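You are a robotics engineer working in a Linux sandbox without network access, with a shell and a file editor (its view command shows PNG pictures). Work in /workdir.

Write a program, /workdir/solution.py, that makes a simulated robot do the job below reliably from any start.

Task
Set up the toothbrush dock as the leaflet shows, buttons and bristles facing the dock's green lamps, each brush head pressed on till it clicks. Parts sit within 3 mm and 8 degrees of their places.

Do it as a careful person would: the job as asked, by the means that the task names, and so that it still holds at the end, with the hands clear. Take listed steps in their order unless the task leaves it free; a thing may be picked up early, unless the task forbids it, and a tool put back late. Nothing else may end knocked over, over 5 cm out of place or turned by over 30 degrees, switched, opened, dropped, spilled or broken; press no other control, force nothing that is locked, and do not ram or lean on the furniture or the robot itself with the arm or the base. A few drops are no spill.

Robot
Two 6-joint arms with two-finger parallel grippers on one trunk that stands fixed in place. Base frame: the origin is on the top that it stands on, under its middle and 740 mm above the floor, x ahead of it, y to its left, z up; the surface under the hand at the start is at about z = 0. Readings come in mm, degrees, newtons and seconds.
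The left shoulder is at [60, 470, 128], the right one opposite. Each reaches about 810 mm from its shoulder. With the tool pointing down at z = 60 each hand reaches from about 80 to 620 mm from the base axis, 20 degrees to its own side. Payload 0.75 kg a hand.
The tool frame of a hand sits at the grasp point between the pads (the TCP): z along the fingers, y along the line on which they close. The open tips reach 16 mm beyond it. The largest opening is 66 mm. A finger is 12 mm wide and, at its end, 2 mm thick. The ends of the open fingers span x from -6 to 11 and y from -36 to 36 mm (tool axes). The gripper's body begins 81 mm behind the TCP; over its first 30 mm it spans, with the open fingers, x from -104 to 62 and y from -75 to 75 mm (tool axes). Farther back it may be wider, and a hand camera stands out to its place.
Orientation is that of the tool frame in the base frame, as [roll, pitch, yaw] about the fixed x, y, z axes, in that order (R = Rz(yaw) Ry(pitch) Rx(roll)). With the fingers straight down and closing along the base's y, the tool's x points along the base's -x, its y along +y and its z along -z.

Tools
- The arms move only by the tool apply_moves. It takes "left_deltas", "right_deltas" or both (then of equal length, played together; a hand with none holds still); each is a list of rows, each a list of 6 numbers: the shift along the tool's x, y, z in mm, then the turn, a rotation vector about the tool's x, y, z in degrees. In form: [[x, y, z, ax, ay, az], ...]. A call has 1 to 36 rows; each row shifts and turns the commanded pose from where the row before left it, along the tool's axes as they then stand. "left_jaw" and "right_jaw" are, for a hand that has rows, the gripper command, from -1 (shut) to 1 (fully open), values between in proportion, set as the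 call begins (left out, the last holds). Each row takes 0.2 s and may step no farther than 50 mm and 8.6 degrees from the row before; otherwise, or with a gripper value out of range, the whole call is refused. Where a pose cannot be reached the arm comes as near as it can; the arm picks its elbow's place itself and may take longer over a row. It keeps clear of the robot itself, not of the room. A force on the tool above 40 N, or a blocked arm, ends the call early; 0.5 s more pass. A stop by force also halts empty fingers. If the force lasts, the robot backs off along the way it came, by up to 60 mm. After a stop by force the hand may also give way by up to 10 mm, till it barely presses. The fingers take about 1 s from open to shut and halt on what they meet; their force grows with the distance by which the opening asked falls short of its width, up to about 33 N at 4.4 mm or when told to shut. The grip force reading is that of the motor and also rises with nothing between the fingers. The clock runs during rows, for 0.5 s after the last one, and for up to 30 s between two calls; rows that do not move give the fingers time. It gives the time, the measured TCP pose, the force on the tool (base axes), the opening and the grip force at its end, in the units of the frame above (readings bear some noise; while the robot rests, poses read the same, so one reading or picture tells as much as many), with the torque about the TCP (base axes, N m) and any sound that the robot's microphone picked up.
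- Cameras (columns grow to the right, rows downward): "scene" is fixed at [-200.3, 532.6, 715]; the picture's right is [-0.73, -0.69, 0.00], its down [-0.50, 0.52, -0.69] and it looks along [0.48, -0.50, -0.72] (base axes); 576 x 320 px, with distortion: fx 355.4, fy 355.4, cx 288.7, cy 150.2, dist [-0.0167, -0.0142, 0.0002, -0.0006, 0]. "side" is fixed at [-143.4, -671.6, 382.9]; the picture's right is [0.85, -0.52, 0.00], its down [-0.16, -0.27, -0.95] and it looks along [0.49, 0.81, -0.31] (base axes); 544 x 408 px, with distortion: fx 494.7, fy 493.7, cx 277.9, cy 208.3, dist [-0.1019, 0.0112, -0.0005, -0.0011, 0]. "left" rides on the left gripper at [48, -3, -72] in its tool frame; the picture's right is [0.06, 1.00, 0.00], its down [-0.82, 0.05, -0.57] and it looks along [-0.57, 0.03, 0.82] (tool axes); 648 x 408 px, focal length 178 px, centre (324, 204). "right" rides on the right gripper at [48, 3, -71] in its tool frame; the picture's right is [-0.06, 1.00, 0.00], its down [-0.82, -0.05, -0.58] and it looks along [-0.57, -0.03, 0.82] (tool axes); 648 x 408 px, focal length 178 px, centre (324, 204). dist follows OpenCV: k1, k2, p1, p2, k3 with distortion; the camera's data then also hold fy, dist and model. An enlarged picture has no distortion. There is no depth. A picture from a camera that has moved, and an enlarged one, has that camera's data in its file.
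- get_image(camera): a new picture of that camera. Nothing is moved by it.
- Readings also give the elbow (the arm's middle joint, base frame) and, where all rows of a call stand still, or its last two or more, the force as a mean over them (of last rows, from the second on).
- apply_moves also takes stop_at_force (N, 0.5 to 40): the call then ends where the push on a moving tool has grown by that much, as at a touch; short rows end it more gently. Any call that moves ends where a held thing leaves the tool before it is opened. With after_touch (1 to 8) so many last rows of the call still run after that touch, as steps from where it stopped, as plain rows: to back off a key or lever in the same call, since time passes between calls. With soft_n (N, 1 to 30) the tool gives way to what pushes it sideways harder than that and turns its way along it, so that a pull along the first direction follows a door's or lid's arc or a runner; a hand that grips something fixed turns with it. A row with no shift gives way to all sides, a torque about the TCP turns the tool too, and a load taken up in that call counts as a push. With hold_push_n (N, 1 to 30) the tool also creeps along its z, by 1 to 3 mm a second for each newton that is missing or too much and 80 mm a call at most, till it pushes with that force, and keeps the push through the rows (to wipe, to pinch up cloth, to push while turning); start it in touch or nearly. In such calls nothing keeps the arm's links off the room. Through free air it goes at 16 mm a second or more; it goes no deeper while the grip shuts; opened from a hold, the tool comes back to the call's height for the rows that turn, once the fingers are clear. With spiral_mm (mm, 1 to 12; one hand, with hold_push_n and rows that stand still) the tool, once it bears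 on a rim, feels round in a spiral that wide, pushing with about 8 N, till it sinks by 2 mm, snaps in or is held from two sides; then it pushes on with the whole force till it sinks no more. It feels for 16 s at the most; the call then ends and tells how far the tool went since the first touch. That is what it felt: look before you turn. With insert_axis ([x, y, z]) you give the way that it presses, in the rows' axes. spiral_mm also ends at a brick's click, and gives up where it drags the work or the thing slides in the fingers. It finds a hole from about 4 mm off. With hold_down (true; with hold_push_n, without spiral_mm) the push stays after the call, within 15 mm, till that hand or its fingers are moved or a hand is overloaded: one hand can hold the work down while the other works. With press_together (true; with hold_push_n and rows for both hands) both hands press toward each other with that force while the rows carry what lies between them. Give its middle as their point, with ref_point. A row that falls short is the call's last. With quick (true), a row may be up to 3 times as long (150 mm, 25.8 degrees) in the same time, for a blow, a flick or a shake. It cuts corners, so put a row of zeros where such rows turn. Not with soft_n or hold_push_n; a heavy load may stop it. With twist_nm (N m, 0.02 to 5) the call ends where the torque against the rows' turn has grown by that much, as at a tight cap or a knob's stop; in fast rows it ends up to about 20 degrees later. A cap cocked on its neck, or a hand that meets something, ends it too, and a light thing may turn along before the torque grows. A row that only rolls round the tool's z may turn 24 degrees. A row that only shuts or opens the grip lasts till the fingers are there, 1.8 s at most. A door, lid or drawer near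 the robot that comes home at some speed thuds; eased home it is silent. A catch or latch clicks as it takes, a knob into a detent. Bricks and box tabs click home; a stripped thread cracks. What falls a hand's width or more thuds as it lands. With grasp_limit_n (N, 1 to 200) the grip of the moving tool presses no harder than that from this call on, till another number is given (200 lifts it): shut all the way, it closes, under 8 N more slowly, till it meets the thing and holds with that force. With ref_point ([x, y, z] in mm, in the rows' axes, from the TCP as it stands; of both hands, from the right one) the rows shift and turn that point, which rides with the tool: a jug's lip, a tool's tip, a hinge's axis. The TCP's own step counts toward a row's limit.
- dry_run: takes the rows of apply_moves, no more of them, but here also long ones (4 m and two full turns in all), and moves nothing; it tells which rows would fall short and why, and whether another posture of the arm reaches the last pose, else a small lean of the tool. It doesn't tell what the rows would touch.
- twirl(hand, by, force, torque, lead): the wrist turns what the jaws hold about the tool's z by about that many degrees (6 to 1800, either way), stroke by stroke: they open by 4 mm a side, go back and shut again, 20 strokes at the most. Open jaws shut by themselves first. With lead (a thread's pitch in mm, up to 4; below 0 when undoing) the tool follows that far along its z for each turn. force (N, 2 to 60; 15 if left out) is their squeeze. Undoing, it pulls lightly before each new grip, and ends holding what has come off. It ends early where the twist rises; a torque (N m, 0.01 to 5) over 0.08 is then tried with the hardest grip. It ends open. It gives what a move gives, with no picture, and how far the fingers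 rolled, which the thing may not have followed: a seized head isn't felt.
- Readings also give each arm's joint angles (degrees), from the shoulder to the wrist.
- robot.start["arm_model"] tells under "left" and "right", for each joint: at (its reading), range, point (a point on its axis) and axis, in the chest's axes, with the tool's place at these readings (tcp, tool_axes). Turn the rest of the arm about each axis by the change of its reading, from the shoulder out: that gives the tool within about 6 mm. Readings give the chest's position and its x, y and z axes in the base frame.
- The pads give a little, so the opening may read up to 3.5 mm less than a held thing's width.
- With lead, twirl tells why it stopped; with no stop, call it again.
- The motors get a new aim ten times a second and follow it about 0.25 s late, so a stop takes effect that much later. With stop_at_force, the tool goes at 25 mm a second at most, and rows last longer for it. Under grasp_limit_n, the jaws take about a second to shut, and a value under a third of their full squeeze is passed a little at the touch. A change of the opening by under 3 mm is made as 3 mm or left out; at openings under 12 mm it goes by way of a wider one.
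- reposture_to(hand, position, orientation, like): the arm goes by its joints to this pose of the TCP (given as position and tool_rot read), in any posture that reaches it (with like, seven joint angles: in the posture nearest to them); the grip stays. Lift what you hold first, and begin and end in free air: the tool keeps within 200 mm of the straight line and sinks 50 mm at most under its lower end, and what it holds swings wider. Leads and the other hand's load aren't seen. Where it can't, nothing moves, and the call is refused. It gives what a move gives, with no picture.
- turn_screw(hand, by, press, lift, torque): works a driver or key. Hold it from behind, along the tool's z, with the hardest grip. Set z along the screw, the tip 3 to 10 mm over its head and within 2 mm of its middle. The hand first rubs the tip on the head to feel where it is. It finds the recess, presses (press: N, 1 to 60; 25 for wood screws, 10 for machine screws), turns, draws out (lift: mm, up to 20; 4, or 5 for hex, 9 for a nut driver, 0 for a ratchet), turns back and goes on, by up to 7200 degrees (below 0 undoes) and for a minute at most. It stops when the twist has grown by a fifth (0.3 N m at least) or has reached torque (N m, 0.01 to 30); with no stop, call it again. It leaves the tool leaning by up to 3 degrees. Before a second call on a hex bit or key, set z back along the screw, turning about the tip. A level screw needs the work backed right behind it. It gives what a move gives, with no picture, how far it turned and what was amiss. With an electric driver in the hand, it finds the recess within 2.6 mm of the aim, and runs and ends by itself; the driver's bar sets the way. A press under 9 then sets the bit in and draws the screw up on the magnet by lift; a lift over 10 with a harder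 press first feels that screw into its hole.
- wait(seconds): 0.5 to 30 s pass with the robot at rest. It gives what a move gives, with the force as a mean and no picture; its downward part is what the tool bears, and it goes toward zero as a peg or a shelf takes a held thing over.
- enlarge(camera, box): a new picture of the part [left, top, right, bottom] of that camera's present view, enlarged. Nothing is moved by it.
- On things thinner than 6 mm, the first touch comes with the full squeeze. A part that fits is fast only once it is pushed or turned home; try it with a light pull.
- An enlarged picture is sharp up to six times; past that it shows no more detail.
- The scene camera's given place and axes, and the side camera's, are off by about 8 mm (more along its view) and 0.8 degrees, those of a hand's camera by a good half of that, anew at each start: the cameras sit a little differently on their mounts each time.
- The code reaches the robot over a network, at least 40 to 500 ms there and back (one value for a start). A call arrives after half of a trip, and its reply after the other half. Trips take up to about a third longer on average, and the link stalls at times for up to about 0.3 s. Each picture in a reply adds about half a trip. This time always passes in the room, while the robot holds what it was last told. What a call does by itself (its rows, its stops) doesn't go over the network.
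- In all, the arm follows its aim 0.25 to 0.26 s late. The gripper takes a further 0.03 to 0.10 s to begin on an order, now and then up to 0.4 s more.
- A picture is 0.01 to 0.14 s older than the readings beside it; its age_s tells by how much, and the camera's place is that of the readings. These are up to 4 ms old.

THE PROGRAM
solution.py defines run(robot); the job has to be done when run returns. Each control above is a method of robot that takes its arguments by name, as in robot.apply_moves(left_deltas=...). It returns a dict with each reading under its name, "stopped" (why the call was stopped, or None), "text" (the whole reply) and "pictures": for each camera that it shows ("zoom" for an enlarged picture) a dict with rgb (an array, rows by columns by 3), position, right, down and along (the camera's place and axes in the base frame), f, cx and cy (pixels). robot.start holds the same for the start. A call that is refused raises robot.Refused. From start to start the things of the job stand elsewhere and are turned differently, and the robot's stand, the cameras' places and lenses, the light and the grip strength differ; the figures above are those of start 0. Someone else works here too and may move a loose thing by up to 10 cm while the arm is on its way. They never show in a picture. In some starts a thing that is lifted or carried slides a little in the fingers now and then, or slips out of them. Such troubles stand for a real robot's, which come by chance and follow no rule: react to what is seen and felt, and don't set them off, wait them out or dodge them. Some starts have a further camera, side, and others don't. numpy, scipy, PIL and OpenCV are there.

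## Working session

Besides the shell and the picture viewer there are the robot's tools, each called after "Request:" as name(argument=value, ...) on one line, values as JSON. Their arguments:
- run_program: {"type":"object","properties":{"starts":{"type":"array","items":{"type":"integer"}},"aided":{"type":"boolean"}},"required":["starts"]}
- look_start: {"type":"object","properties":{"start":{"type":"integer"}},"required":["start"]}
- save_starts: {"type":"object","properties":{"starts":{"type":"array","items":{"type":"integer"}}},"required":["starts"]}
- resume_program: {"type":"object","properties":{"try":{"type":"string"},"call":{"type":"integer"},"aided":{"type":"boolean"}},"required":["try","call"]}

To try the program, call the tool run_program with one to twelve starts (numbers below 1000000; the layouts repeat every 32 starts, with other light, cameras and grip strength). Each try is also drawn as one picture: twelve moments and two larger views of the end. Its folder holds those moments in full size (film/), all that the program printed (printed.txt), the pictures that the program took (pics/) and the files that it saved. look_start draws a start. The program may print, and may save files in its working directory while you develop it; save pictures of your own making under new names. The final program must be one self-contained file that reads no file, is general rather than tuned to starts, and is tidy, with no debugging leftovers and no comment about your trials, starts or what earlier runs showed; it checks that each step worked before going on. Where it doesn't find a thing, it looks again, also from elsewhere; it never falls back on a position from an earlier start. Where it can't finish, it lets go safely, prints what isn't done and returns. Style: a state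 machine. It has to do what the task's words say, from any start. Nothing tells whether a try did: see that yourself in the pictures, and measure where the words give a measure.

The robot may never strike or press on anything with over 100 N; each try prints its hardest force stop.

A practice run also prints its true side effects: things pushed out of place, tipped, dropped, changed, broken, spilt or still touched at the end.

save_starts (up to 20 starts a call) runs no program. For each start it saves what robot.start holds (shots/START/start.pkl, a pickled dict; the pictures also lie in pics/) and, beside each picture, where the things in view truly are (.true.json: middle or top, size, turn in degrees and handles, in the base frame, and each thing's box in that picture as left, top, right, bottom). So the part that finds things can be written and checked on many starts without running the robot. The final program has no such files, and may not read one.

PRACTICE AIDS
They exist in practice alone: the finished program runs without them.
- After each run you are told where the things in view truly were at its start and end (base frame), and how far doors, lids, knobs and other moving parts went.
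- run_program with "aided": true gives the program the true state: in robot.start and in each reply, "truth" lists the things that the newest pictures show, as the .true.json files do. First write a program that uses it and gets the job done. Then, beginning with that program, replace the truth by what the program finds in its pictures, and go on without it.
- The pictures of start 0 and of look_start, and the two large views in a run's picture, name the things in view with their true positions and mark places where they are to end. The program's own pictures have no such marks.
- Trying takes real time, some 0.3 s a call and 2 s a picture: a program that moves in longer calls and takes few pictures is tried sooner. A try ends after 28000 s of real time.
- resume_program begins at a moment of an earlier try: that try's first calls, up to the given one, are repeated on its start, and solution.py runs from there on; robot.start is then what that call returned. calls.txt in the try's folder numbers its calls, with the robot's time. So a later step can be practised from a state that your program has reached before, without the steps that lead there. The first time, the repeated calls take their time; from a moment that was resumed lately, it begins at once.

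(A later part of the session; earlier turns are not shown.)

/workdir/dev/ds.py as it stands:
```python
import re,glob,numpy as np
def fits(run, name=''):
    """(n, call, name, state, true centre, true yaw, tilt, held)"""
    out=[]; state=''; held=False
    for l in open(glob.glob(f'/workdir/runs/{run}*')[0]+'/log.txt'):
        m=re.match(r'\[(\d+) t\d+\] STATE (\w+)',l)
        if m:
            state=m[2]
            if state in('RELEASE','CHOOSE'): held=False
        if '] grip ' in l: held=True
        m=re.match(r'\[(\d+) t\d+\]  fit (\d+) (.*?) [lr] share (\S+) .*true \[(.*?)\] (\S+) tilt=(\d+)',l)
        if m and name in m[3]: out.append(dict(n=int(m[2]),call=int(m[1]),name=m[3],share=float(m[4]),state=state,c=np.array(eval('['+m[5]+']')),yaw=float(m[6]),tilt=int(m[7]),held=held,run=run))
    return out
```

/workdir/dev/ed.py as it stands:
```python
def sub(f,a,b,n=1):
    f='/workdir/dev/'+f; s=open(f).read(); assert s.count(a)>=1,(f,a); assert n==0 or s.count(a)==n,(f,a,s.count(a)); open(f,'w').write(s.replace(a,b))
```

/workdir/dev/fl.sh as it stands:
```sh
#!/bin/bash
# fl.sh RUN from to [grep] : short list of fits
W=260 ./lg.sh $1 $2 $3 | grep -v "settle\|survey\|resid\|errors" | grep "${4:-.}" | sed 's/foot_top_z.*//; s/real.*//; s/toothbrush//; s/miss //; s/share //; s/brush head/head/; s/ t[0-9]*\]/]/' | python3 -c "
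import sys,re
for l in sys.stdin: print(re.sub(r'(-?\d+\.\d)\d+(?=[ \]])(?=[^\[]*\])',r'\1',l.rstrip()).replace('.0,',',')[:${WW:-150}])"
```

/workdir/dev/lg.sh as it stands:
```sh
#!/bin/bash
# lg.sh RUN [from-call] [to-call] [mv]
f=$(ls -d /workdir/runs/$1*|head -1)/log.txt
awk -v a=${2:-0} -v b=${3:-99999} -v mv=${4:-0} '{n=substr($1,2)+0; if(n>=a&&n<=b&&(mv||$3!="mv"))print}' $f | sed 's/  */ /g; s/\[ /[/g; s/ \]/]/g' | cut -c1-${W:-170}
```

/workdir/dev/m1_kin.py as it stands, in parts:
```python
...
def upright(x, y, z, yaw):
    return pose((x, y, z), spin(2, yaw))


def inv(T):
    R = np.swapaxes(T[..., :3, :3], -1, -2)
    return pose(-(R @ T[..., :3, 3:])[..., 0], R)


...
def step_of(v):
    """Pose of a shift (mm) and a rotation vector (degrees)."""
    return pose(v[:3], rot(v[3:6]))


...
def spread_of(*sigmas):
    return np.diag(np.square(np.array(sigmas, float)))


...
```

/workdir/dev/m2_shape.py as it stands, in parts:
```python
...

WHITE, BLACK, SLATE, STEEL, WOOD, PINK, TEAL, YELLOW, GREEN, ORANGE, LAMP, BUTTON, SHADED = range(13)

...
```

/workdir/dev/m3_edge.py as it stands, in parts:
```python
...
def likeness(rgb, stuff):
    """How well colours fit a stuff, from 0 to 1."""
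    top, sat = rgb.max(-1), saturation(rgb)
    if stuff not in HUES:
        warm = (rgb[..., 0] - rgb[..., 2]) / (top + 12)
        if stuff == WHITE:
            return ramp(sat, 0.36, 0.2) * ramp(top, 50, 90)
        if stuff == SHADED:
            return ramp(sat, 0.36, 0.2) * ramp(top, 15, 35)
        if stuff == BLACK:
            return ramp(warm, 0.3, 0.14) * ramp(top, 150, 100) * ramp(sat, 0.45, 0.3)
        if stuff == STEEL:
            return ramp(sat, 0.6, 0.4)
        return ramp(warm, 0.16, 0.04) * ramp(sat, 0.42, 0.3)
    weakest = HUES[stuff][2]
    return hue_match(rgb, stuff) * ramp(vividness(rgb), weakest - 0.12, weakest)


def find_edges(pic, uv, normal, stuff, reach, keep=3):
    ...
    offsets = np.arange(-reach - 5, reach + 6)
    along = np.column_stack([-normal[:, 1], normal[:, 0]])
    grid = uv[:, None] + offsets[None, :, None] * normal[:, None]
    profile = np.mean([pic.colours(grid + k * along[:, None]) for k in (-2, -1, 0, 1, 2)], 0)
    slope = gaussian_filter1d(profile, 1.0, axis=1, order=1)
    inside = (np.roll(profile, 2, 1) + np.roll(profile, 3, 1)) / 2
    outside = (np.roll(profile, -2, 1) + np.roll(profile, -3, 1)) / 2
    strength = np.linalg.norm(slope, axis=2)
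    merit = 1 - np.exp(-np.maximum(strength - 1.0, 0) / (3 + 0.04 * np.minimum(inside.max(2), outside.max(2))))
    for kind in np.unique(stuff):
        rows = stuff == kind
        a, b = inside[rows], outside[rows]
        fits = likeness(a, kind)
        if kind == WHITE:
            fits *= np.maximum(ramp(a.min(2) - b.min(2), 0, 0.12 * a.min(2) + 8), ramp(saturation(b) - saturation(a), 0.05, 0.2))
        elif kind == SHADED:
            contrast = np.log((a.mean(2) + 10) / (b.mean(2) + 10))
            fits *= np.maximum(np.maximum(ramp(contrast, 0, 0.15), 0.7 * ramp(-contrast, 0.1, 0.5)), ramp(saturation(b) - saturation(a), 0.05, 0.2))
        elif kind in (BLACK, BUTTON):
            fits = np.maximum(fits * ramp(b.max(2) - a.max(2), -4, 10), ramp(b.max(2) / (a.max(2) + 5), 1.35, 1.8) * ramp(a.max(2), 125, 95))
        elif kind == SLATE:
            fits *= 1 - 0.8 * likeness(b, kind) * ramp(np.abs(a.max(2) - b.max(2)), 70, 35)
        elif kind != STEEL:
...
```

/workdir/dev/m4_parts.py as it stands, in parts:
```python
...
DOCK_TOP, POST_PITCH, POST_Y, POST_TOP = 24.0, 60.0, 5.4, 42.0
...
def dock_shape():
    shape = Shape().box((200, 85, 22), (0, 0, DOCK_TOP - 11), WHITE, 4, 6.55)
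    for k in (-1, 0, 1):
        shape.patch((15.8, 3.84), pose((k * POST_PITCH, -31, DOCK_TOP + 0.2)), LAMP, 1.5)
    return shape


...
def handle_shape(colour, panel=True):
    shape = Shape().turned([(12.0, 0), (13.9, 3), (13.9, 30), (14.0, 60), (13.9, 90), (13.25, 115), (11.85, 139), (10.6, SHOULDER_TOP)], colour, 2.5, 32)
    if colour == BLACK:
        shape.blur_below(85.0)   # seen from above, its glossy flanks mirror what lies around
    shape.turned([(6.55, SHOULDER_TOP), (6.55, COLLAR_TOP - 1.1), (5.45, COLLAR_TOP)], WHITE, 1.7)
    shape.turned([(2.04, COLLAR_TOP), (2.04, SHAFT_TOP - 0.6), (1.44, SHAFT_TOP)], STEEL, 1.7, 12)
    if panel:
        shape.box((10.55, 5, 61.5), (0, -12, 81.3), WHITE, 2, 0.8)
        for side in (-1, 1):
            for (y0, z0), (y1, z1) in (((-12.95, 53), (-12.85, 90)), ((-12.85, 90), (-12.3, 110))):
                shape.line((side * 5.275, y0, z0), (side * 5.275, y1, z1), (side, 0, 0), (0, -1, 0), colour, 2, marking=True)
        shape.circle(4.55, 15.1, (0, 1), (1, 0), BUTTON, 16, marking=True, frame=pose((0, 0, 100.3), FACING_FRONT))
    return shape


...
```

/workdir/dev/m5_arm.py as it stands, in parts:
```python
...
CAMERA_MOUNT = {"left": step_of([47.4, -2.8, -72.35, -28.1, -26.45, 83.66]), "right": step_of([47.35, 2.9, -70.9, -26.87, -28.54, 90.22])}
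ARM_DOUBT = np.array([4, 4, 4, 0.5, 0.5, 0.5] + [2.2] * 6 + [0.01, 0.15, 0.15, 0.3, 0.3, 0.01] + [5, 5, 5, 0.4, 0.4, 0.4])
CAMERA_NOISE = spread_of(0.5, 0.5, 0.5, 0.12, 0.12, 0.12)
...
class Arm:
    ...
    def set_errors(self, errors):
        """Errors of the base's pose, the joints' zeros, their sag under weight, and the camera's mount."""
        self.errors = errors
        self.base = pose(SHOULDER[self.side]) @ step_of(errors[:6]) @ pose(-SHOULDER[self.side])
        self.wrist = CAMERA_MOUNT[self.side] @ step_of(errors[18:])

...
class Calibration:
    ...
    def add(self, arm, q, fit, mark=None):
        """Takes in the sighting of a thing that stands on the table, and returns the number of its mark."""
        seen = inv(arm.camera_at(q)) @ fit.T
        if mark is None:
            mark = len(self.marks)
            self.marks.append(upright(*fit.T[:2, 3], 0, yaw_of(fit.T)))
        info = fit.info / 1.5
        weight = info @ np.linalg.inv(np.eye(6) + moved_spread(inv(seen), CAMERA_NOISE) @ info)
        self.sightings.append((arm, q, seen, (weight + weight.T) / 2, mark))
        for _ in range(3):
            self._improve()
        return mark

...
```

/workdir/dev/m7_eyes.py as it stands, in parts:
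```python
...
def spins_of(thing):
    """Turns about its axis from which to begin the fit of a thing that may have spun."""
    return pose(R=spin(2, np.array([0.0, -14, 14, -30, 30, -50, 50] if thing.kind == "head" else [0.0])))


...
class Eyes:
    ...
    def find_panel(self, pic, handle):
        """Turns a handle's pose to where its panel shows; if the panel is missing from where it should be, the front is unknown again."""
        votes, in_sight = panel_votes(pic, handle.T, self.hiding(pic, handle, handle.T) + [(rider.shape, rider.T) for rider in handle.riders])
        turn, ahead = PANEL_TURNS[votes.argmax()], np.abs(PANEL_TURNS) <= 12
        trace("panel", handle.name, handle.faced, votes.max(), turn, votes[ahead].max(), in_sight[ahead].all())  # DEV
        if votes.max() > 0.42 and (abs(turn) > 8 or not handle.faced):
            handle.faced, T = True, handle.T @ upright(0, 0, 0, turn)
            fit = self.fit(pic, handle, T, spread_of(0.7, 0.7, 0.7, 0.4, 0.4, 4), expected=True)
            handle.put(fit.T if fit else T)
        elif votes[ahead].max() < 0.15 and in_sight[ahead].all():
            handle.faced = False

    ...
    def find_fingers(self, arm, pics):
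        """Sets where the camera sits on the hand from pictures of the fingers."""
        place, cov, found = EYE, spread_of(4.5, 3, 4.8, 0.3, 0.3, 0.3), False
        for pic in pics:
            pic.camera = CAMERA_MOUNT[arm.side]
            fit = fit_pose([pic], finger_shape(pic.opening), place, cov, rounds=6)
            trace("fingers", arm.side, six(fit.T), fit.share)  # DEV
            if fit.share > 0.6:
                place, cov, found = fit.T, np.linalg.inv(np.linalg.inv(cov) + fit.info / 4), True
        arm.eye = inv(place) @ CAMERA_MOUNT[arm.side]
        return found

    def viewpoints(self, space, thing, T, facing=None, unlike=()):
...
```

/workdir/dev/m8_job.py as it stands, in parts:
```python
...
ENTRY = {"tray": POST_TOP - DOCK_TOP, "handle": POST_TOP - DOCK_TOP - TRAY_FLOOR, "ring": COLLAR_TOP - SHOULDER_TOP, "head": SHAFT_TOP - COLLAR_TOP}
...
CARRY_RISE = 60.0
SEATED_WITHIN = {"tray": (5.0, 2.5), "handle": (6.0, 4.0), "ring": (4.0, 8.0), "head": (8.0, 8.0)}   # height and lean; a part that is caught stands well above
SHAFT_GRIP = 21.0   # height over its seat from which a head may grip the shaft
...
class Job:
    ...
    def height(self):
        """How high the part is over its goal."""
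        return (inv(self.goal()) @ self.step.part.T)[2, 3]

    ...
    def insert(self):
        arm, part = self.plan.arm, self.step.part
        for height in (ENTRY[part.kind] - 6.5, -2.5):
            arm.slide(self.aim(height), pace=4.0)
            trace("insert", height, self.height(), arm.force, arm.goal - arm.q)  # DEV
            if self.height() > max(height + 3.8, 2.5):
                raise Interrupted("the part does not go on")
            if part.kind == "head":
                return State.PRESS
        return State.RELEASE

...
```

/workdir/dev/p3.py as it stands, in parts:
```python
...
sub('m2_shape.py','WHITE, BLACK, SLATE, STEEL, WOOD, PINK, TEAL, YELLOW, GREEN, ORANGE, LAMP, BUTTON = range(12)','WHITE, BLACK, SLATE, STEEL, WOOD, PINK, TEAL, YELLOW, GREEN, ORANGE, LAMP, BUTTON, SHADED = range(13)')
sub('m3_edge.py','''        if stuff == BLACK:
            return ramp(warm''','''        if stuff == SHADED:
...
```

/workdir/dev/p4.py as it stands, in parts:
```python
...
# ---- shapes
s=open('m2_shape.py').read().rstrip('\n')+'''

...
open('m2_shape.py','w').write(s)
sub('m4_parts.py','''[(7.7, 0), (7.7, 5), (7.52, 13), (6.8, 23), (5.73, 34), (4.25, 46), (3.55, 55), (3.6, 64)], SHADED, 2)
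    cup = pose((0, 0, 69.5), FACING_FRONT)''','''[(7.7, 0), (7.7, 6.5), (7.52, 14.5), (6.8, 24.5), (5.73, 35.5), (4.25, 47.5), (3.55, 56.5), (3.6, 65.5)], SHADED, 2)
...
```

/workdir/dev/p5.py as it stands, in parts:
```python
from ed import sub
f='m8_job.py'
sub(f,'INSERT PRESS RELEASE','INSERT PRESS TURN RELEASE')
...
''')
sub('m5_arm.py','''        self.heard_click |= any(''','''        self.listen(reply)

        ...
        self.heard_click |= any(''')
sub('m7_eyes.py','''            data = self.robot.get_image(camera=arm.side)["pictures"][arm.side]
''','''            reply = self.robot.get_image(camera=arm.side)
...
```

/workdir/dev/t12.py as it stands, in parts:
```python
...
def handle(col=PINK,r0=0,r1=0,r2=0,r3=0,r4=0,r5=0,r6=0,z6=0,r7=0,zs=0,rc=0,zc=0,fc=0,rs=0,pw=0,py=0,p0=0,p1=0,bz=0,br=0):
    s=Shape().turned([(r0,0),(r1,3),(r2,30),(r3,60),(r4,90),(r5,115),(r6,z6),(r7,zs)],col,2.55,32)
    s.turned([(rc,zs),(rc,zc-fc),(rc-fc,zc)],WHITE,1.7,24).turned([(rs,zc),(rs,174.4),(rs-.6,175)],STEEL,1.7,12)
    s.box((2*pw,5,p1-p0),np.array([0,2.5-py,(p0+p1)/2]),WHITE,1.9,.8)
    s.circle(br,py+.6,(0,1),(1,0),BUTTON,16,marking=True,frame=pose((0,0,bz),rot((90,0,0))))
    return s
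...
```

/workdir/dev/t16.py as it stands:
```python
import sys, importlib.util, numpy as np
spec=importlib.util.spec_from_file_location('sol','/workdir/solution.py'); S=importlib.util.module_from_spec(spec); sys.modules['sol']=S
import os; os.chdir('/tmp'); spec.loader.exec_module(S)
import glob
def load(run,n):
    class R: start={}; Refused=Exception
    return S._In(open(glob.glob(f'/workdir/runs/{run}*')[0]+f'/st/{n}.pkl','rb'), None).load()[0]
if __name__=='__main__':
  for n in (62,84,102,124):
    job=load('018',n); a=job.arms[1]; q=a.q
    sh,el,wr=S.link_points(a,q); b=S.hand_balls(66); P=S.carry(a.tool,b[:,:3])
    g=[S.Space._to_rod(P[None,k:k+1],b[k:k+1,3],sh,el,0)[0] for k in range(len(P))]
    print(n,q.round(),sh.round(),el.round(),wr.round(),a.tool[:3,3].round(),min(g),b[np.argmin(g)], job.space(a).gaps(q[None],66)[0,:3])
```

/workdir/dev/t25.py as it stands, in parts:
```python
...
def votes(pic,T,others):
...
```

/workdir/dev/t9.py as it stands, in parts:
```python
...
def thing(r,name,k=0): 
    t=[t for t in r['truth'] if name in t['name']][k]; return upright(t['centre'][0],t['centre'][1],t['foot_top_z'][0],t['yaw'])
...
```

```bash
cd /workdir/dev; cat > /tmp/e4.py <<'E'
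from ed import sub
sub('m4_parts.py','(((-12.95, 53), (-12.85, 90)), ((-12.85, 90), (-12.3, 110)))','(((-12.8, 53), (-12.7, 90)), ((-12.7, 90), (-12.15, 110)))')
sub('m7_eyes.py','''        if votes.max() > 0.42 and (abs(turn) > 8 or not handle.faced):
            handle.faced, T = True, handle.T @ upright(0, 0, 0, turn)
            fit = self.fit(pic, handle, T, spread_of(0.7, 0.7, 0.7, 0.4, 0.4, 4), expected=True)
''','''        if votes.max() > 0.42 and (abs(turn) > 4 or not handle.faced):
            handle.faced, T = True, handle.T @ upright(0, 0, 0, turn)
            fit = self.fit(pic, handle, T, spread_of(0.7, 0.7, 0.7, 0.4, 0.4, 4), spins_of(handle), expected=True)
''')
sub('m7_eyes.py','''np.array([0.0, -14, 14, -30, 30, -50, 50] if thing.kind == "head" else [0.0])''','''np.array({"head": [0.0, -14, 14, -30, 30, -50, 50], "handle": [0.0, -7, 7]}.get(thing.kind, [0.0]))''')
# dock edges
sub('m2_shape.py','BUTTON, SHADED = range(13)','BUTTON, SHADED, ROUNDED = range(14)')
sub('m4_parts.py','(0, 0, DOCK_TOP - 11), WHITE, 4, 6.55)','(0, 0, DOCK_TOP - 11), ROUNDED, 4, 6.55)')
sub('m3_edge.py','''    merit = 1 - np.exp(-np.maximum(strength - 1.0, 0)''','''    shading = 0.7 * np.roll(strength, 3, 1) * (stuff == ROUNDED)[:, None]   # the soft slope of a rounded edge is no outline
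    merit = 1 - np.exp(-np.maximum(strength - shading - 1.0, 0)''')
sub('m3_edge.py','''        if kind == WHITE:
            fits *=''','''        if kind in (WHITE, ROUNDED):
            fits *=''')
sub('m3_edge.py','''        if stuff == WHITE:
''','''        if stuff in (WHITE, ROUNDED):
''')
sub('m5_arm.py','+ [5, 5, 5, 0.4, 0.4, 0.4])','+ [0.9, 0.9, 0.9, 0.4, 0.4, 0.4])')
sub('m5_arm.py','self.wrist = CAMERA_MOUNT[self.side] @ step_of(errors[18:])','self.wrist = self.eye @ step_of(errors[18:])')
sub('m5_arm.py','''        self.sightings.append((arm, q, seen, (weight + weight.T) / 2, mark))''','''        self.sightings.append((arm, q, seen, (weight + weight.T) / 2 / max(1.0, fit.miss / 0.33) ** 6, mark))''')
sub('m7_eyes.py','''        arm.eye = inv(place) @ CAMERA_MOUNT[arm.side]
''','''        arm.eye = inv(place) @ CAMERA_MOUNT[arm.side]
        arm.set_errors(arm.errors)
''')
sub('m8_job.py','''        for height in (ENTRY[part.kind] - 6.5, -2.5):
''','''        for height, caught in ((ENTRY[part.kind] - 6.5, ENTRY[part.kind] - 2.7), (-2.5, SEATED_WITHIN[part.kind][0])):
''')
sub('m8_job.py','if self.height() > max(height + 3.8, 2.5):','if self.height() > caught:')
sub('m8_job.py','"ring": (4.0, 8.0)','"ring": (5.0, 8.0)')
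E
PYTHONPATH=. python3 /tmp/e4.py; ./sm.sh 024_start12 | grep -v "judge.*True\|heard: snap$" | cut -c1-150 | uniq | head -70
```

```text
[17 t24] STATE SURVEY real 10 cpu 0
[77 t138] PLAN drip tray left cost 36.6 lean 20 q [-71. 11. 122. -18. 61. -49.] spot [345. -105. 0. -0. -0. -90.]
[99 t174] PLAN drip tray right cost 14.0 lean 10 q [55. 34. 80. -6. 76. -35.] spot None
[131 t229] PLAN black handle left cost 13.9 lean 0 q [-41. 11. 96. 2. 75. 3.] spot [275. 0. 0. 0. 0. 120.]
[151 t262] PLAN black handle right cost 2.8 lean 10 q [68. 26. 74. -6. 74. -142.] spot None
[188 t325] PLAN pink handle left cost 13.2 lean 20 q [-43. 26. 75. -18. 77. 78.] spot None
[215 t362] PLAN teal handle left cost 14.2 lean 0 q [-46. 19. 84. 2. 79. -63.] spot [275. 0. 0. 0. 0. 120.]
[234 t392] PLAN teal handle right cost 3.3 lean 10 q [69. 29. 69. -8. 79. -121.] spot None
[268 t446] PLAN green ring right cost 2.4 lean 10 q [67. 50. 51. 3. 71. 165.] spot None
[298 t483] PLAN yellow ring right cost 2.9 lean 10 q [53. 45. 62. -4. 67. -157.] spot None
[329 t528] PLAN orange ring right cost 2.4 lean 10 q [58. -12. 149. 15. 43. -84.] spot None
[350 t556] LOST teal handle
[351 t559] STATE SURVEY orange ring real 330 cpu 37
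[379 t615] judge black handle [-1.14 -0.06 -2.36 -0.19 0.74 -0.19] False -0.19
[382 t619] judge pink handle [-0.23 -0.34 -0.81 0.04 0.35 0.53] False 0.53
[385 t624] judge teal handle [-0.31 0.09 -1.2 0.26 0.65 1.18] False 1.18
[400 t648] STATE PUT_ASIDE orange ring real 396 cpu 42
[406 t659] TEXT stops so far: 1, the hardest at 47 N | stopped in row 3 (right hand): the force on the tool passed its limit at 47 N (the readings are
[406 t659] INTERRUPTED stopped in row 3 (right hand): the force on the tool passed its limit at 47 N (the readings are from after the stop); the comma
[407 t661] STATE PUT_ASIDE orange ring real 406 cpu 43
[414 t670] TEXT stops so far: 2, the hardest at 47 N | stopped in row 3 (right hand): the force on the tool passed its limit at 46 N (the readings are
[414 t670] INTERRUPTED stopped in row 3 (right hand): the force on the tool passed its limit at 46 N (the readings are from after the stop); the comma
[415 t672] STATE PUT_ASIDE orange ring real 413 cpu 43
[439 t712] PLAN black handle right cost 10.6 lean 0 q [75. 3. 102. 1. 78. 118.] spot None
[468 t768] PLAN pink handle right cost 5.6 lean 10 q [72. 18. 82. 9. 89. 54.] spot None
[484 t789] judge pink handle [-0.26 -0.85 -1.01 0.18 -0.19 -0.18] False -0.18
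[498 t819] PLAN pink handle right cost 6.7 lean 10 q [73. 20. 79. 6. 92. 36.] spot None
[512 t838] judge pink handle [-0.1 -0.66 -1.55 0.39 -0.35 0.13] False 0.13
[526 t867] PLAN pink handle left cost 8.9 lean 20 q [-73. 35. 55. -17. 89. -99.] spot None
[544 t893] judge pink handle [-2.23 -2.08 -0.12 -0.46 0.68 -0.3] False -0.3
[559 t930] PLAN pink handle right cost 10.3 lean 20 q [70. 23. 75. 14. 98. -137.] spot None
[575 t951] judge pink handle [-0.12 -0.31 -1.45 0.43 0.11 0.09] False 0.09
[579 t960] judge pink handle [1.47 -1.13 -0.05 0.2 -0.5 9.67] False 9.67
[579 t960] PLAN pink handle right cost 7.9 lean 20 q [67. 20. 80. 18. 92. 59.] spot None
[606 t994] judge teal handle [0.33 -0.64 0.32 0.13 -0.24 5.14] False 5.14
[606 t994] PLAN teal handle right cost 3.5 lean 10 q [66. -9. 116. 11. 75. 91.] spot None
[622 t1014] judge teal handle [0.21 -0.47 -0.33 0.07 -0.04 -4.17] False -4.17
[622 t1014] PLAN teal handle right cost 6.0 lean 20 q [59. -6. 115. 20. 79. 71.] spot None
[637 t1032] PLAN orange ring right cost 2.4 lean 10 q [20. -8. 144. 7. 55. -155.] spot None
[671 t1078] PLAN brush head 1 right cost 2.6 lean 10 q [47. 2. 127. 13. 54. 83.] spot None
[713 t1135] TEXT heard: snap | stops so far: 2, the hardest at 47 N
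[718 t1141] PLAN brush head 2 right cost 3.7 lean 10 q [59. 23. 94. 6. 73. 31.] spot None
[780 t1218] TEXT heard: snap | stops so far: 2, the hardest at 47 N
[785 t1223] PLAN brush head 3 right cost 2.5 lean 10 q [54. 6. 121. 11. 49. 121.] spot None
[824 t1273] TEXT heard: snap | stops so far: 2, the hardest at 47 N
[829 t1278] STATE VERIFY real 851 cpu 83
[844 t1297] STATE PARK real 863 cpu 85
```

```bash
cd /workdir/dev; W=250 ./lg.sh 024_start12 341 351 1 | grep -v "settle" | cut -c1-200 | sed 's/foot_top.*//' | head -40;  W=250 ./lg.sh 024_start12 400 408 1 | cut -c1-220 | sed 's/foot_top.*//' | head -40
```

```text
[341 t548] fit 136 orange ring r share 1.00 n 74 miss 0.16 sur 0.3 f 757 moved [-0.01 0.01 -0.01 0.17 0.25 -0.03] true [144.0, -176.0, 228.0] 159 tilt=1 
[341 t548] fit 137 orange ring r share 1.00 n 74 miss 0.16 sur 0.1 f 757 moved [-0.02 0.01 -0.02 0.18 0.31 -0.09] true [144.0, -176.0, 228.0] 159 tilt=1 
[342 t548] fit 138 teal handle r share 0.65 n 108 miss 0.40 sur 0.7 f 567 moved [-0.05 -0.67 -0.07 0.37 -0.09 0.] true [139.0, -176.0, 116.0] -94 tilt=0 
[342 t548] panel teal handle True 0.02 96.0 0.0 False
[343 t550] mv r 5 [148. -173. 205.] err [0.51 -0.71 -0.13 -0.2 0.22 0.32] cmd [0.41 0.04 0.25 0.08 -0.16 0.16] q [68. -12. 109. 8. 81. -60.] F [0. -0. 1.] w 21.8 
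[344 t551] mv r 4 [145. -173. 196.] err [-0.28 -0.47 -0.14 0.28 0.03 -0.19] cmd [-0.08 -0.15 0.16 0.45 -0.21 -0.16] q [69. -13. 111. 8. 79. -60.] F [0. 0. 1.] w 21.8 
[345 t553] mv r 5 [144. -174. 200.] err [-0.17 0.37 -0.1 -0.16 -0.04 0.01] cmd [-0.16 0.36 0.1 0.2 -0.26 -0.09] q [69. -13. 111. 8. 79. -60.] F [0. 1. 1.] w 21.8 
[346 t554] mv r 5 [146. -175. 201.] err [0.18 0.15 0.17 -0. -0.45 0.21] cmd [0.11 0.31 0.33 0.29 -0.7 0.12] q [69. -13. 111. 8. 80. -61.] F [-0. 0. 1.] w 21.8 
[347 t556] mv r 5 [145. -173. 201.] err [0.04 -0.05 0.34 -0.09 -0.35 0.1] cmd [0.05 0.18 0.57 0.2 -0.79 0.09] q [69. -13. 110. 8. 80. -60.] F [-1. -0. 2.] w 21.8 
[348 t556] fit 139 orange ring r share 0.92 n 54 miss 0.23 sur 0.1 f 755 moved [-0.02 0.02 -0.03 0.1 0.13 -0.01] true [139.0, -175.0, 186.0] 159 tilt=0 
[348 t556] fit 140 orange ring r share 0.92 n 54 miss 0.24 sur 0.0 f 755 moved [-0.03 0.02 -0.04 0.11 0.18 -0.05] true [139.0, -175.0, 186.0] 159 tilt=0 
[349 t556] fit 141 teal handle r share 0.47 n 67 miss 0.56 sur 0.8 f 435 moved [-0.46 -0.54 0.38 0.26 -0.07 0.] true [139.0, -176.0, 116.0] -94 tilt=0 
[349 t556] fit 142 teal handle r share 0.46 n 66 miss 0.56 sur 0.6 f 435 moved [-0.68 -0.73 0.43 0.19 0.02 0.] true [139.0, -176.0, 116.0] -94 tilt=0 
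[350 t556] fit 143 teal handle r share 0.42 n 61 miss 0.53 sur 0.8 f 494 moved [-0.35 -0.27 0.56 0.33 -0.03 -0.] true [139.0, -176.0, 116.0] -94 tilt=0 
[350 t556] fit 144 teal handle r share 0.42 n 61 miss 0.53 sur 0.8 f 494 moved [-0.37 -0.29 0.55 0.32 -0.03 -0.] true [139.0, -176.0, 116.0] -94 tilt=0 
[350 t556] LOST teal handle
[350 t556] STATE RECOVER orange ring real 329 cpu 37
[351 t559] mv r 7 [146. -175. 254.] err [-0.05 -0.57 -0.23 0.31 -0.46 0.11] cmd [0.04 0.16 -0.61 0.03 -0.08 0.27] q [69. -13. 100. 8. 91. -59.] F [-1. -2. -2.] w 21.8 
[351 t559] STATE SURVEY orange ring real 330 cpu 37
[400 t648] fit 165 dock l share 0.99 n 106 miss 0.09 sur 0.6 f 571 moved [0.85 -1.17 0.14 -0.01 -0.01 -0.03] true [139.0, -116.0, 21.0] -95 tilt=0 
[400 t648] judge drip tray [-0.32 0.55 0.41 -0.07 -0.32 179.99] True 0.0
[400 t648] survey dock [146.8 -116.6 0.1] -94.6 0.0 off [7.8 -0.6] 0.4
[400 t648] survey leaflet [554.8 44.3 -0.5] -91.1 0.3 off [8.1 -0.3] -0.1
[400 t648] survey peg board [247.6 -161.5 0.] 84.6 0.0 off [8.6 2.5] 179.6
[400 t648] survey handle block [372.5 154.7 0.] 97.9 0.0 off [8.5 -1.3] -179.1
[400 t648] survey drip tray [152.1 -117. 24.1] 85.4 0.0 off [7.1 -1.] 0.4
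[400 t648] survey black handle [152.7 -116.2 27.3] -94.7 0.1 off [8.7 -0.1] 0.3
[400 t648] survey pink handle [157.4 -55.9 28.1] -94.0 0.1 off [8.4 -0.1] 0.0
[400 t648] survey teal handle [148.6 -176.1 27.9] -93.3 0.0 off [9.6 -0.] 0.7
[400 t648] survey green ring [152.7 -116. 167.5] 95.3 0.1 off [7.7 0.] -64.7
[400 t648] survey yellow ring [157.4 -56.3 168.3] 136.2 0.1 off [8.4 0.7] 175.2
[400 t648] survey orange ring [242.6 -472.9 284.7] -130.3 9.7 off [10.4 0.1] -163.3
[400 t648] survey brush head 1 [241.5 -217.2 13.] -95.4 0.3 off [10.3 1.] -0.4
[400 t648] survey brush head 2 [251. -108.6 12.2] -95.4 0.4 off [8.8 0.6] -0.4
[400 t648] survey brush head 3 [246.6 -163.4 12.2] -94.9 0.3 off [9.5 0.7] 0.1
[400 t648] errors [0.27 0.46 -0.39 -0.26 0.26 0.05 0.91 -0.24 0.1 -2.07 -1.63 2.07 0. 0.01 0. -0. 0. -0. 2.89 2.47 2.31 -0.07 0.06 0.11]
[400 t648] errors [-0.19 -0.41 -0.47 0.01 0.09 0.01 0.25 -0.12 -0.64 -0.51 -2.01 1.85 0. 0.08 -0.01 -0. -0.02 0. -0.72 5.35 8.07 -0.13 -0.13 -0.01]
[400 t648] resid r 0 [65. 7. 73. 8. 97. 68.] [-0.08 0.17 0.25 0.52 0.11 -0.02]
[400 t648] resid r 0 [45. -4. 89. 13. 115. -135.] [-0.16 -0.05 -0.31 -0.08 -0.01 -0.]
[400 t648] resid r 0 [50. -12. 98. 24. 93. -111.] [0.13 -0.01 0.06 -0.03 0.1 0.]
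[400 t648] resid r 0 [19. -15. 104. 10. 109. 15.] [0.03 0.11 0.25 0.1 -0.02 -0.]
[400 t648] resid l 0 [-68. 27. 48. -19. 106. 99.] [0.13 -0.37 -0.54 -0.81 -0.31 0.07]
[400 t648] resid l 0 [-68. -16. 101. 4. 79. -45.] [0.02 0.12 0.02 -0.03 -0.02 0.03]
[400 t648] resid l 0 [-70. 25. 49. 1. 112. -52.] [-0.05 -0.04 0.13 0.07 0.07 -0.02]
[400 t648] resid l 0 [-60. -19. 102. -7. 92. 120.] [-0.04 0.09 -0.17 0.02 0.02 -0.01]
[400 t648] resid r 1 [64. -22. 110. -18. 91. 55.] [-0.09 0.03 0.03 -0.14 0.24 -0.04]
[400 t648] resid l 2 [-37. 4. 81. -7. 101. 115.] [0.02 -0.04 0.2 -0.14 -0.11 -0.01]
[400 t648] resid l 3 [-50. 25. 44. -27. 104. -117.] [-0. 0.03 -0.05 0.11 0.01 0.01]
[400 t648] STATE PUT_ASIDE orange ring real 396 cpu 42
[400 t648] STATE CARRY orange ring real 397 cpu 43
[401 t652] mv l 16 [250. 471. 300.] err [-0.2 0.11 0.02 -0.24 0.17 -0.19] cmd [-0.1 -0.64 0.4 0.04 -0.21 -0.03] q [-1. -30. 104. 3. 107. -3.] F [2. -1. 2.] w 66.0 
[402 t655] mv r 13 [239. -384. 75.] err [0.32 -0.8 0.05 -0.15 -0.23 0.39] cmd [0.42 -0.05 0.43 0.13 -0.61 0.23] q [17. -25. 146. 10. 58. -70.] F [-0. -0. 1.] w 21.8 
[402 t655] STATE SET_DOWN orange ring real 401 cpu 43
[403 t655] fit 166 orange ring r share 1.00 n 74 miss 0.22 sur 0.2 f 755 moved [-0.02 0.03 -0.05 0.15 0.04 0.03] true [229.0, -386.0, 59.0] 113 tilt=1 
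[403 t655] fit 167 orange ring r share 1.00 n 74 miss 0.22 sur 0.1 f 755 moved [-0.02 0.04 -0.06 0.2 0.02 0.09] true [229.0, -386.0, 59.0] 113 tilt=1 
[404 t657] mv r 5 [239. -384. 31.] err [0.4 -0.87 0.05 -0.42 -0.11 0.91] cmd [0.5 -0.12 0.43 -0.14 -0.49 0.75] q [17. -18. 151. 12. 46. -73.] F [-0. 0. 2.] w 21.8 
[405 t658] mv r 4 [240. -384. 23.] err [0.12 -0.22 0.04 0.09 -0.18 -0.31] cmd [0.26 0.01 0.45 0.12 -0.62 0.08] q [17. -17. 152. 13. 43. -72.] F [1. 0. 2.] w 21.8 
[405 t658] settle [-0.52 -0.7 -0.67 -0.13 0.37 -0.33] [0.12 -0.22 0.04 0.09 -0.18 -0.31]
[406 t659] mv r 3 [241. -383. 20.] err [0.28 1.19 0.33 0.06 -1.23 -0.45] cmd [0.43 1.42 0.74 0.09 -1.68 -0.06] q [17. -16. 153. 13. 42. -73.] F [0. -0. 3.] w 21.8 stopped in row 3 (right hand): the force on the tool pass
```

```bash
cd /workdir/dev; python3 vf.py 024_start12 141 138; ls x*.py; WW=175 ./fl.sh 024_start11 458 526 "head\|board" | head -40
```

```text
x1.py
x2.py
x3.py
[458] fit 199 head 3 l 0.93 n 81 0.36 sur 0.4 f 441 moved [0.1 -0.3 -0.0 -0.1 0.0 -0.1] true [369, -56, 103.0] -108 tilt=1
[458] fit 200 head 3 l 0.94 n 82 0.35 sur 0.1 f 441 moved [0.1 -0.3 -0.0 -0.1 0.0 -0.2] true [369, -56, 103.0] -108 tilt=1
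[458] STATE CARRY head 3
[459] STATE RECOVER head 3
[461] STATE SURVEY head 3
[474] guesses head 3 [(1.06, array([455., 249., 8., -74., 62., -62.])), (0.87, array([510., 260., 0., 0., 0., 0.])), (0.84, array([571., 269., 8., -64., -77., 77.])), (0.68, a
[477] fit 201 head 3 l 0.76 n 19 0.68 sur 0.7 f 737 moved [6.7 -0.7 1.6 1.7 8.5 -6.6] true [426, -13, 14.0] -51 tilt=101
[480] fit 202 head 3 l 0.78 n 14 0.32 sur 0.7 f 625 moved [6.7 -0.7 2.4 6.6 10.5 57.8] true [426, -13, 14.0] -51 tilt=101
[483] fit 203 head 3 l 0.53 n 10 0.50 sur 0.9 f 802 moved [-19.9 -18.5 0.5 0.0 -0.0 -60.1] true [351, 119, 216.0] 102 tilt=0
[486] fit 204 head 3 l 0.72 n 23 0.58 sur 2.6 f 801 moved [2.2 -9.0 0.5 -1.3 -0.6 -86.5] true [351, 119, 216.0] 102 tilt=0
[488] fit 205 head 3 l 0.83 n 49 0.61 sur 1.7 f 517 moved [-7.6 -0.3 3.8 -3.9 4.4 -60.4] true [426, -13, 14.0] -51 tilt=101
[488] STATE CHOOSE head 3
[488] LOST head 3
[488] STATE RECOVER head 3
[489] STATE SURVEY head 3
[505] fit 206 head 3 l 0.82 n 45 0.77 sur 1.8 f 572 moved [1.6 -1.7 -1.4 -1.4 -1.3 -10.9] true [426, -13, 14.0] -51 tilt=101
[505] STATE CHOOSE head 3
[505] LOST head 3
[505] STATE RECOVER head 3
[506] STATE SURVEY head 3
[522] fit 207 head 3 l 0.51 n 26 0.63 sur 0.8 f 889 moved [-0.8 -1.5 3.8 -1.5 0.3 60.0] true [426, -13, 14.0] -51 tilt=101
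[524] fit 208 head 3 l 0.64 n 34 0.60 sur 1.2 f 523 moved [-1.4 3.4 -3.8 2.5 1.1 -67.8] true [426, -13, 14.0] -51 tilt=101
[524] guesses head 3 [(0.99, array([455., 249., 8., -74., 62., -62.])), (0.97, array([571., 269., 8., -64., -77., 77.])), (0.77, array([514., 260., 0., 0., 0., 0.])), (0.73, a
[526] fit 209 head 3 l 0.83 n 45 0.77 sur 1.9 f 897 moved [4.7 3.2 3.7 -3.5 2.6 66.7] true [426, -13, 14.0] -51 tilt=101
[526] STATE CHOOSE head 3
```

View /tmp/a.png

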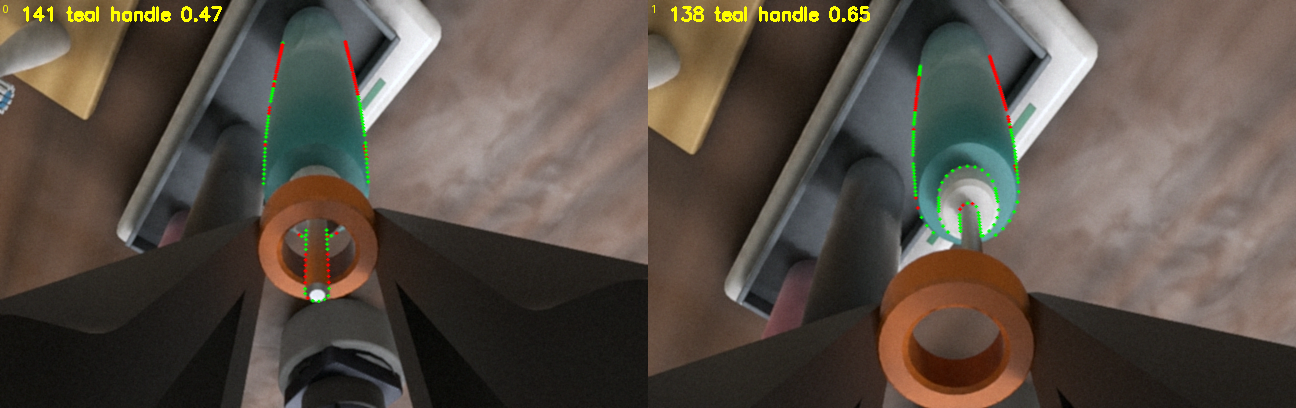

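```bash
cd /workdir/dev; python3 vf.py 024_start11 201 202 205 206 207 209
```

```text
(no output)
```

View /tmp/a.png

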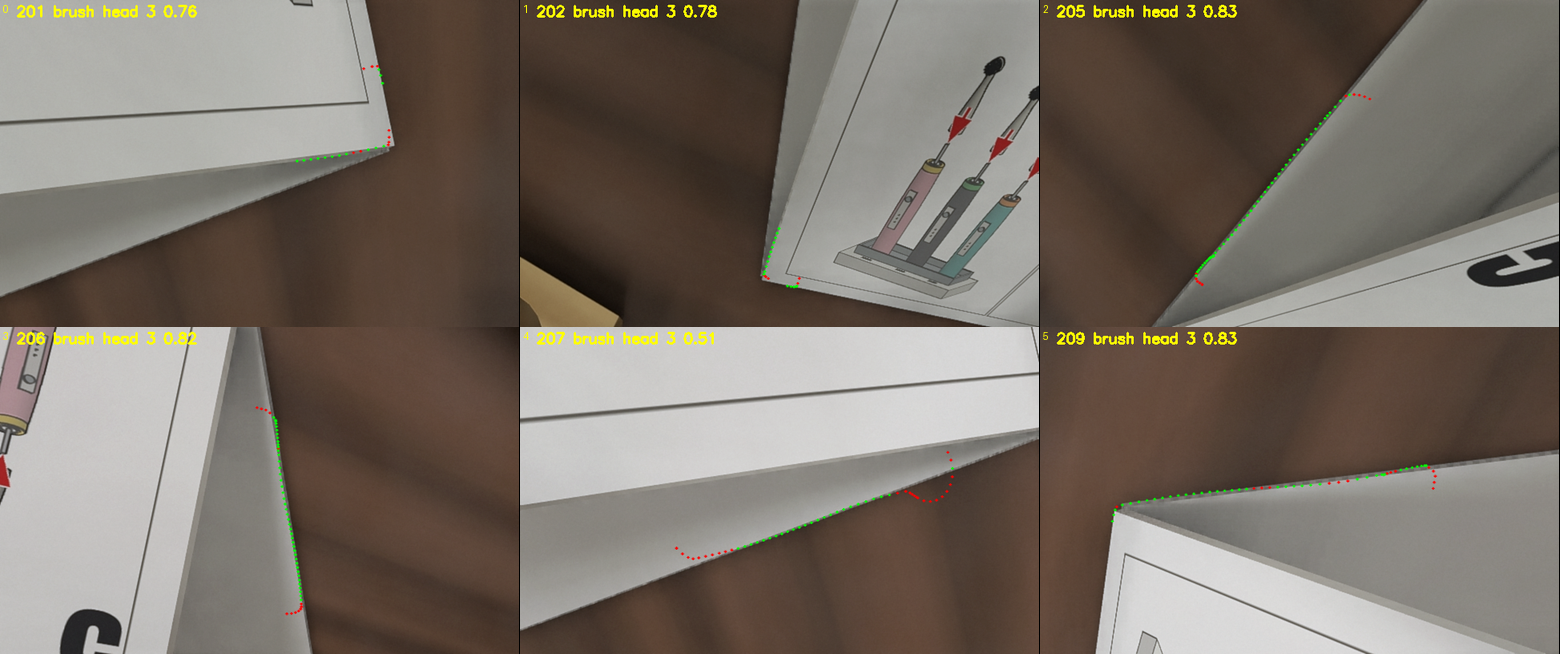

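```bash
cd /workdir/dev; cat t23.py | head -30; grep "guesses brush head 3" /workdir/runs/024_start11/log.txt | cut -c1-400; ls /workdir/runs/024_start11/pics | awk -F_ '$1>=461 && $1<=476' | grep png; cat mont.py
```

```text
import json,re,glob,cv2,sys
from t16 import *
from ds import fits
def views(run,lo,hi,job):
    out=[]
    for f in sorted(glob.glob(glob.glob(f'/workdir/runs/{run}*')[0]+'/pics/*.json')):
        m=re.match(r'(\d+)_(left|right)',f.split('/')[-1])
        if m and lo<int(m[1])<hi:
            d=json.load(open(f)); d['rgb']=cv2.imread(f[:-4]+'png')[...,::-1]
            p=S.Picture(d); arm=job.arms[m[2]=='right']; p.arm=arm; p.opening=66.; p.q=S.ik(arm.side,p.given@S.inv(S.CAMERA_MOUNT[arm.side])); p.camera=arm.camera_at(p.q); p.robot_rods=[]
            p.rgb=p.raw*S.table_gain(p).astype(np.float32); out.append(p)
    return out
if __name__=='__main__':
  for run in ('022_start0','022_start4','022_start5','022_start7'):
    n=sorted(int(f.split('/')[-1][:-4]) for f in glob.glob(f'/workdir/runs/{run}/st/*'))
    job=load(run,n[2]); V=views(run,n[1],n[2],job); f=fits(run,'leaflet')[0]; print(run,len(V),f['c'],f['yaw'])
    for w in (0.6,1.0,1.5,2.5):
        def scores(self,poses):
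            inner = [(like - 0.4 * seen).mean(-1) for like, seen in self._sample(S.carry(poses, self.thing.inner))]
            outer = [like.mean(-1) for like, _ in self._sample(S.carry(poses, self.thing.outer))]
            return np.array(inner) - w * np.array(outer)
        S.Evidence.scores=scores
        print('  ',w,[(round(s,2),S.six(g).round()[[0,1,5]].tolist()) for s,g in S.guesses(S.Evidence(V,job.leaflet,[job.dock]))])
[474 t746] guesses brush head 3 [(1.06, array([455., 249.,   8., -74.,  62., -62.])), (0.87, array([510., 260.,   0.,   0.,   0.,   0.])), (0.84, array([571., 269.,   8., -64., -77.,  77.])), (0.68, array([382., -33.,   8., -81.,  47., -47.]))]
[524 t841] guesses brush head 3 [(0.99, array([455., 249.,   8., -74.,  62., -62.])), (0.97, array([571., 269.,   8., -64., -77.,  77.])), (0.77, array([514., 260.,   0.,   0.,   0.,   0.])), (0.73, array([550., 264.,   0.,   0.,   0.,   0.]))]
462_zoom.png
464_zoom.png
465_zoom.png
469_zoom.png
470_zoom.png
472_zoom.png
473_zoom.png
import sys,glob
from PIL import Image, ImageDraw
def mont(fs,cols=3,out='/tmp/a.png',w=648,h=408):
    rows=(len(fs)+cols-1)//cols
    W=Image.new('RGB',(w*cols,h*rows))
    for i,f in enumerate(fs):
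        im=Image.open(f).convert('RGB') if isinstance(f,str) else Image.fromarray(f)
        s=min(w/im.width,h/im.height)
        if abs(s-1)>.01: im=im.resize((int(im.width*s),int(im.height*s)),Image.LANCZOS)
        ImageDraw.Draw(im).text((3,3),f.split('/')[-1] if isinstance(f,str) else str(i),fill=(255,255,0))
        W.paste(im,((i%cols)*w,(i//cols)*h))
    W.save(out)
if __name__=='__main__':
    cols=int(sys.argv[1]); w=int(sys.argv[2])
    mont(sys.argv[3:],cols,w=w,h=int(w*408/648))
```

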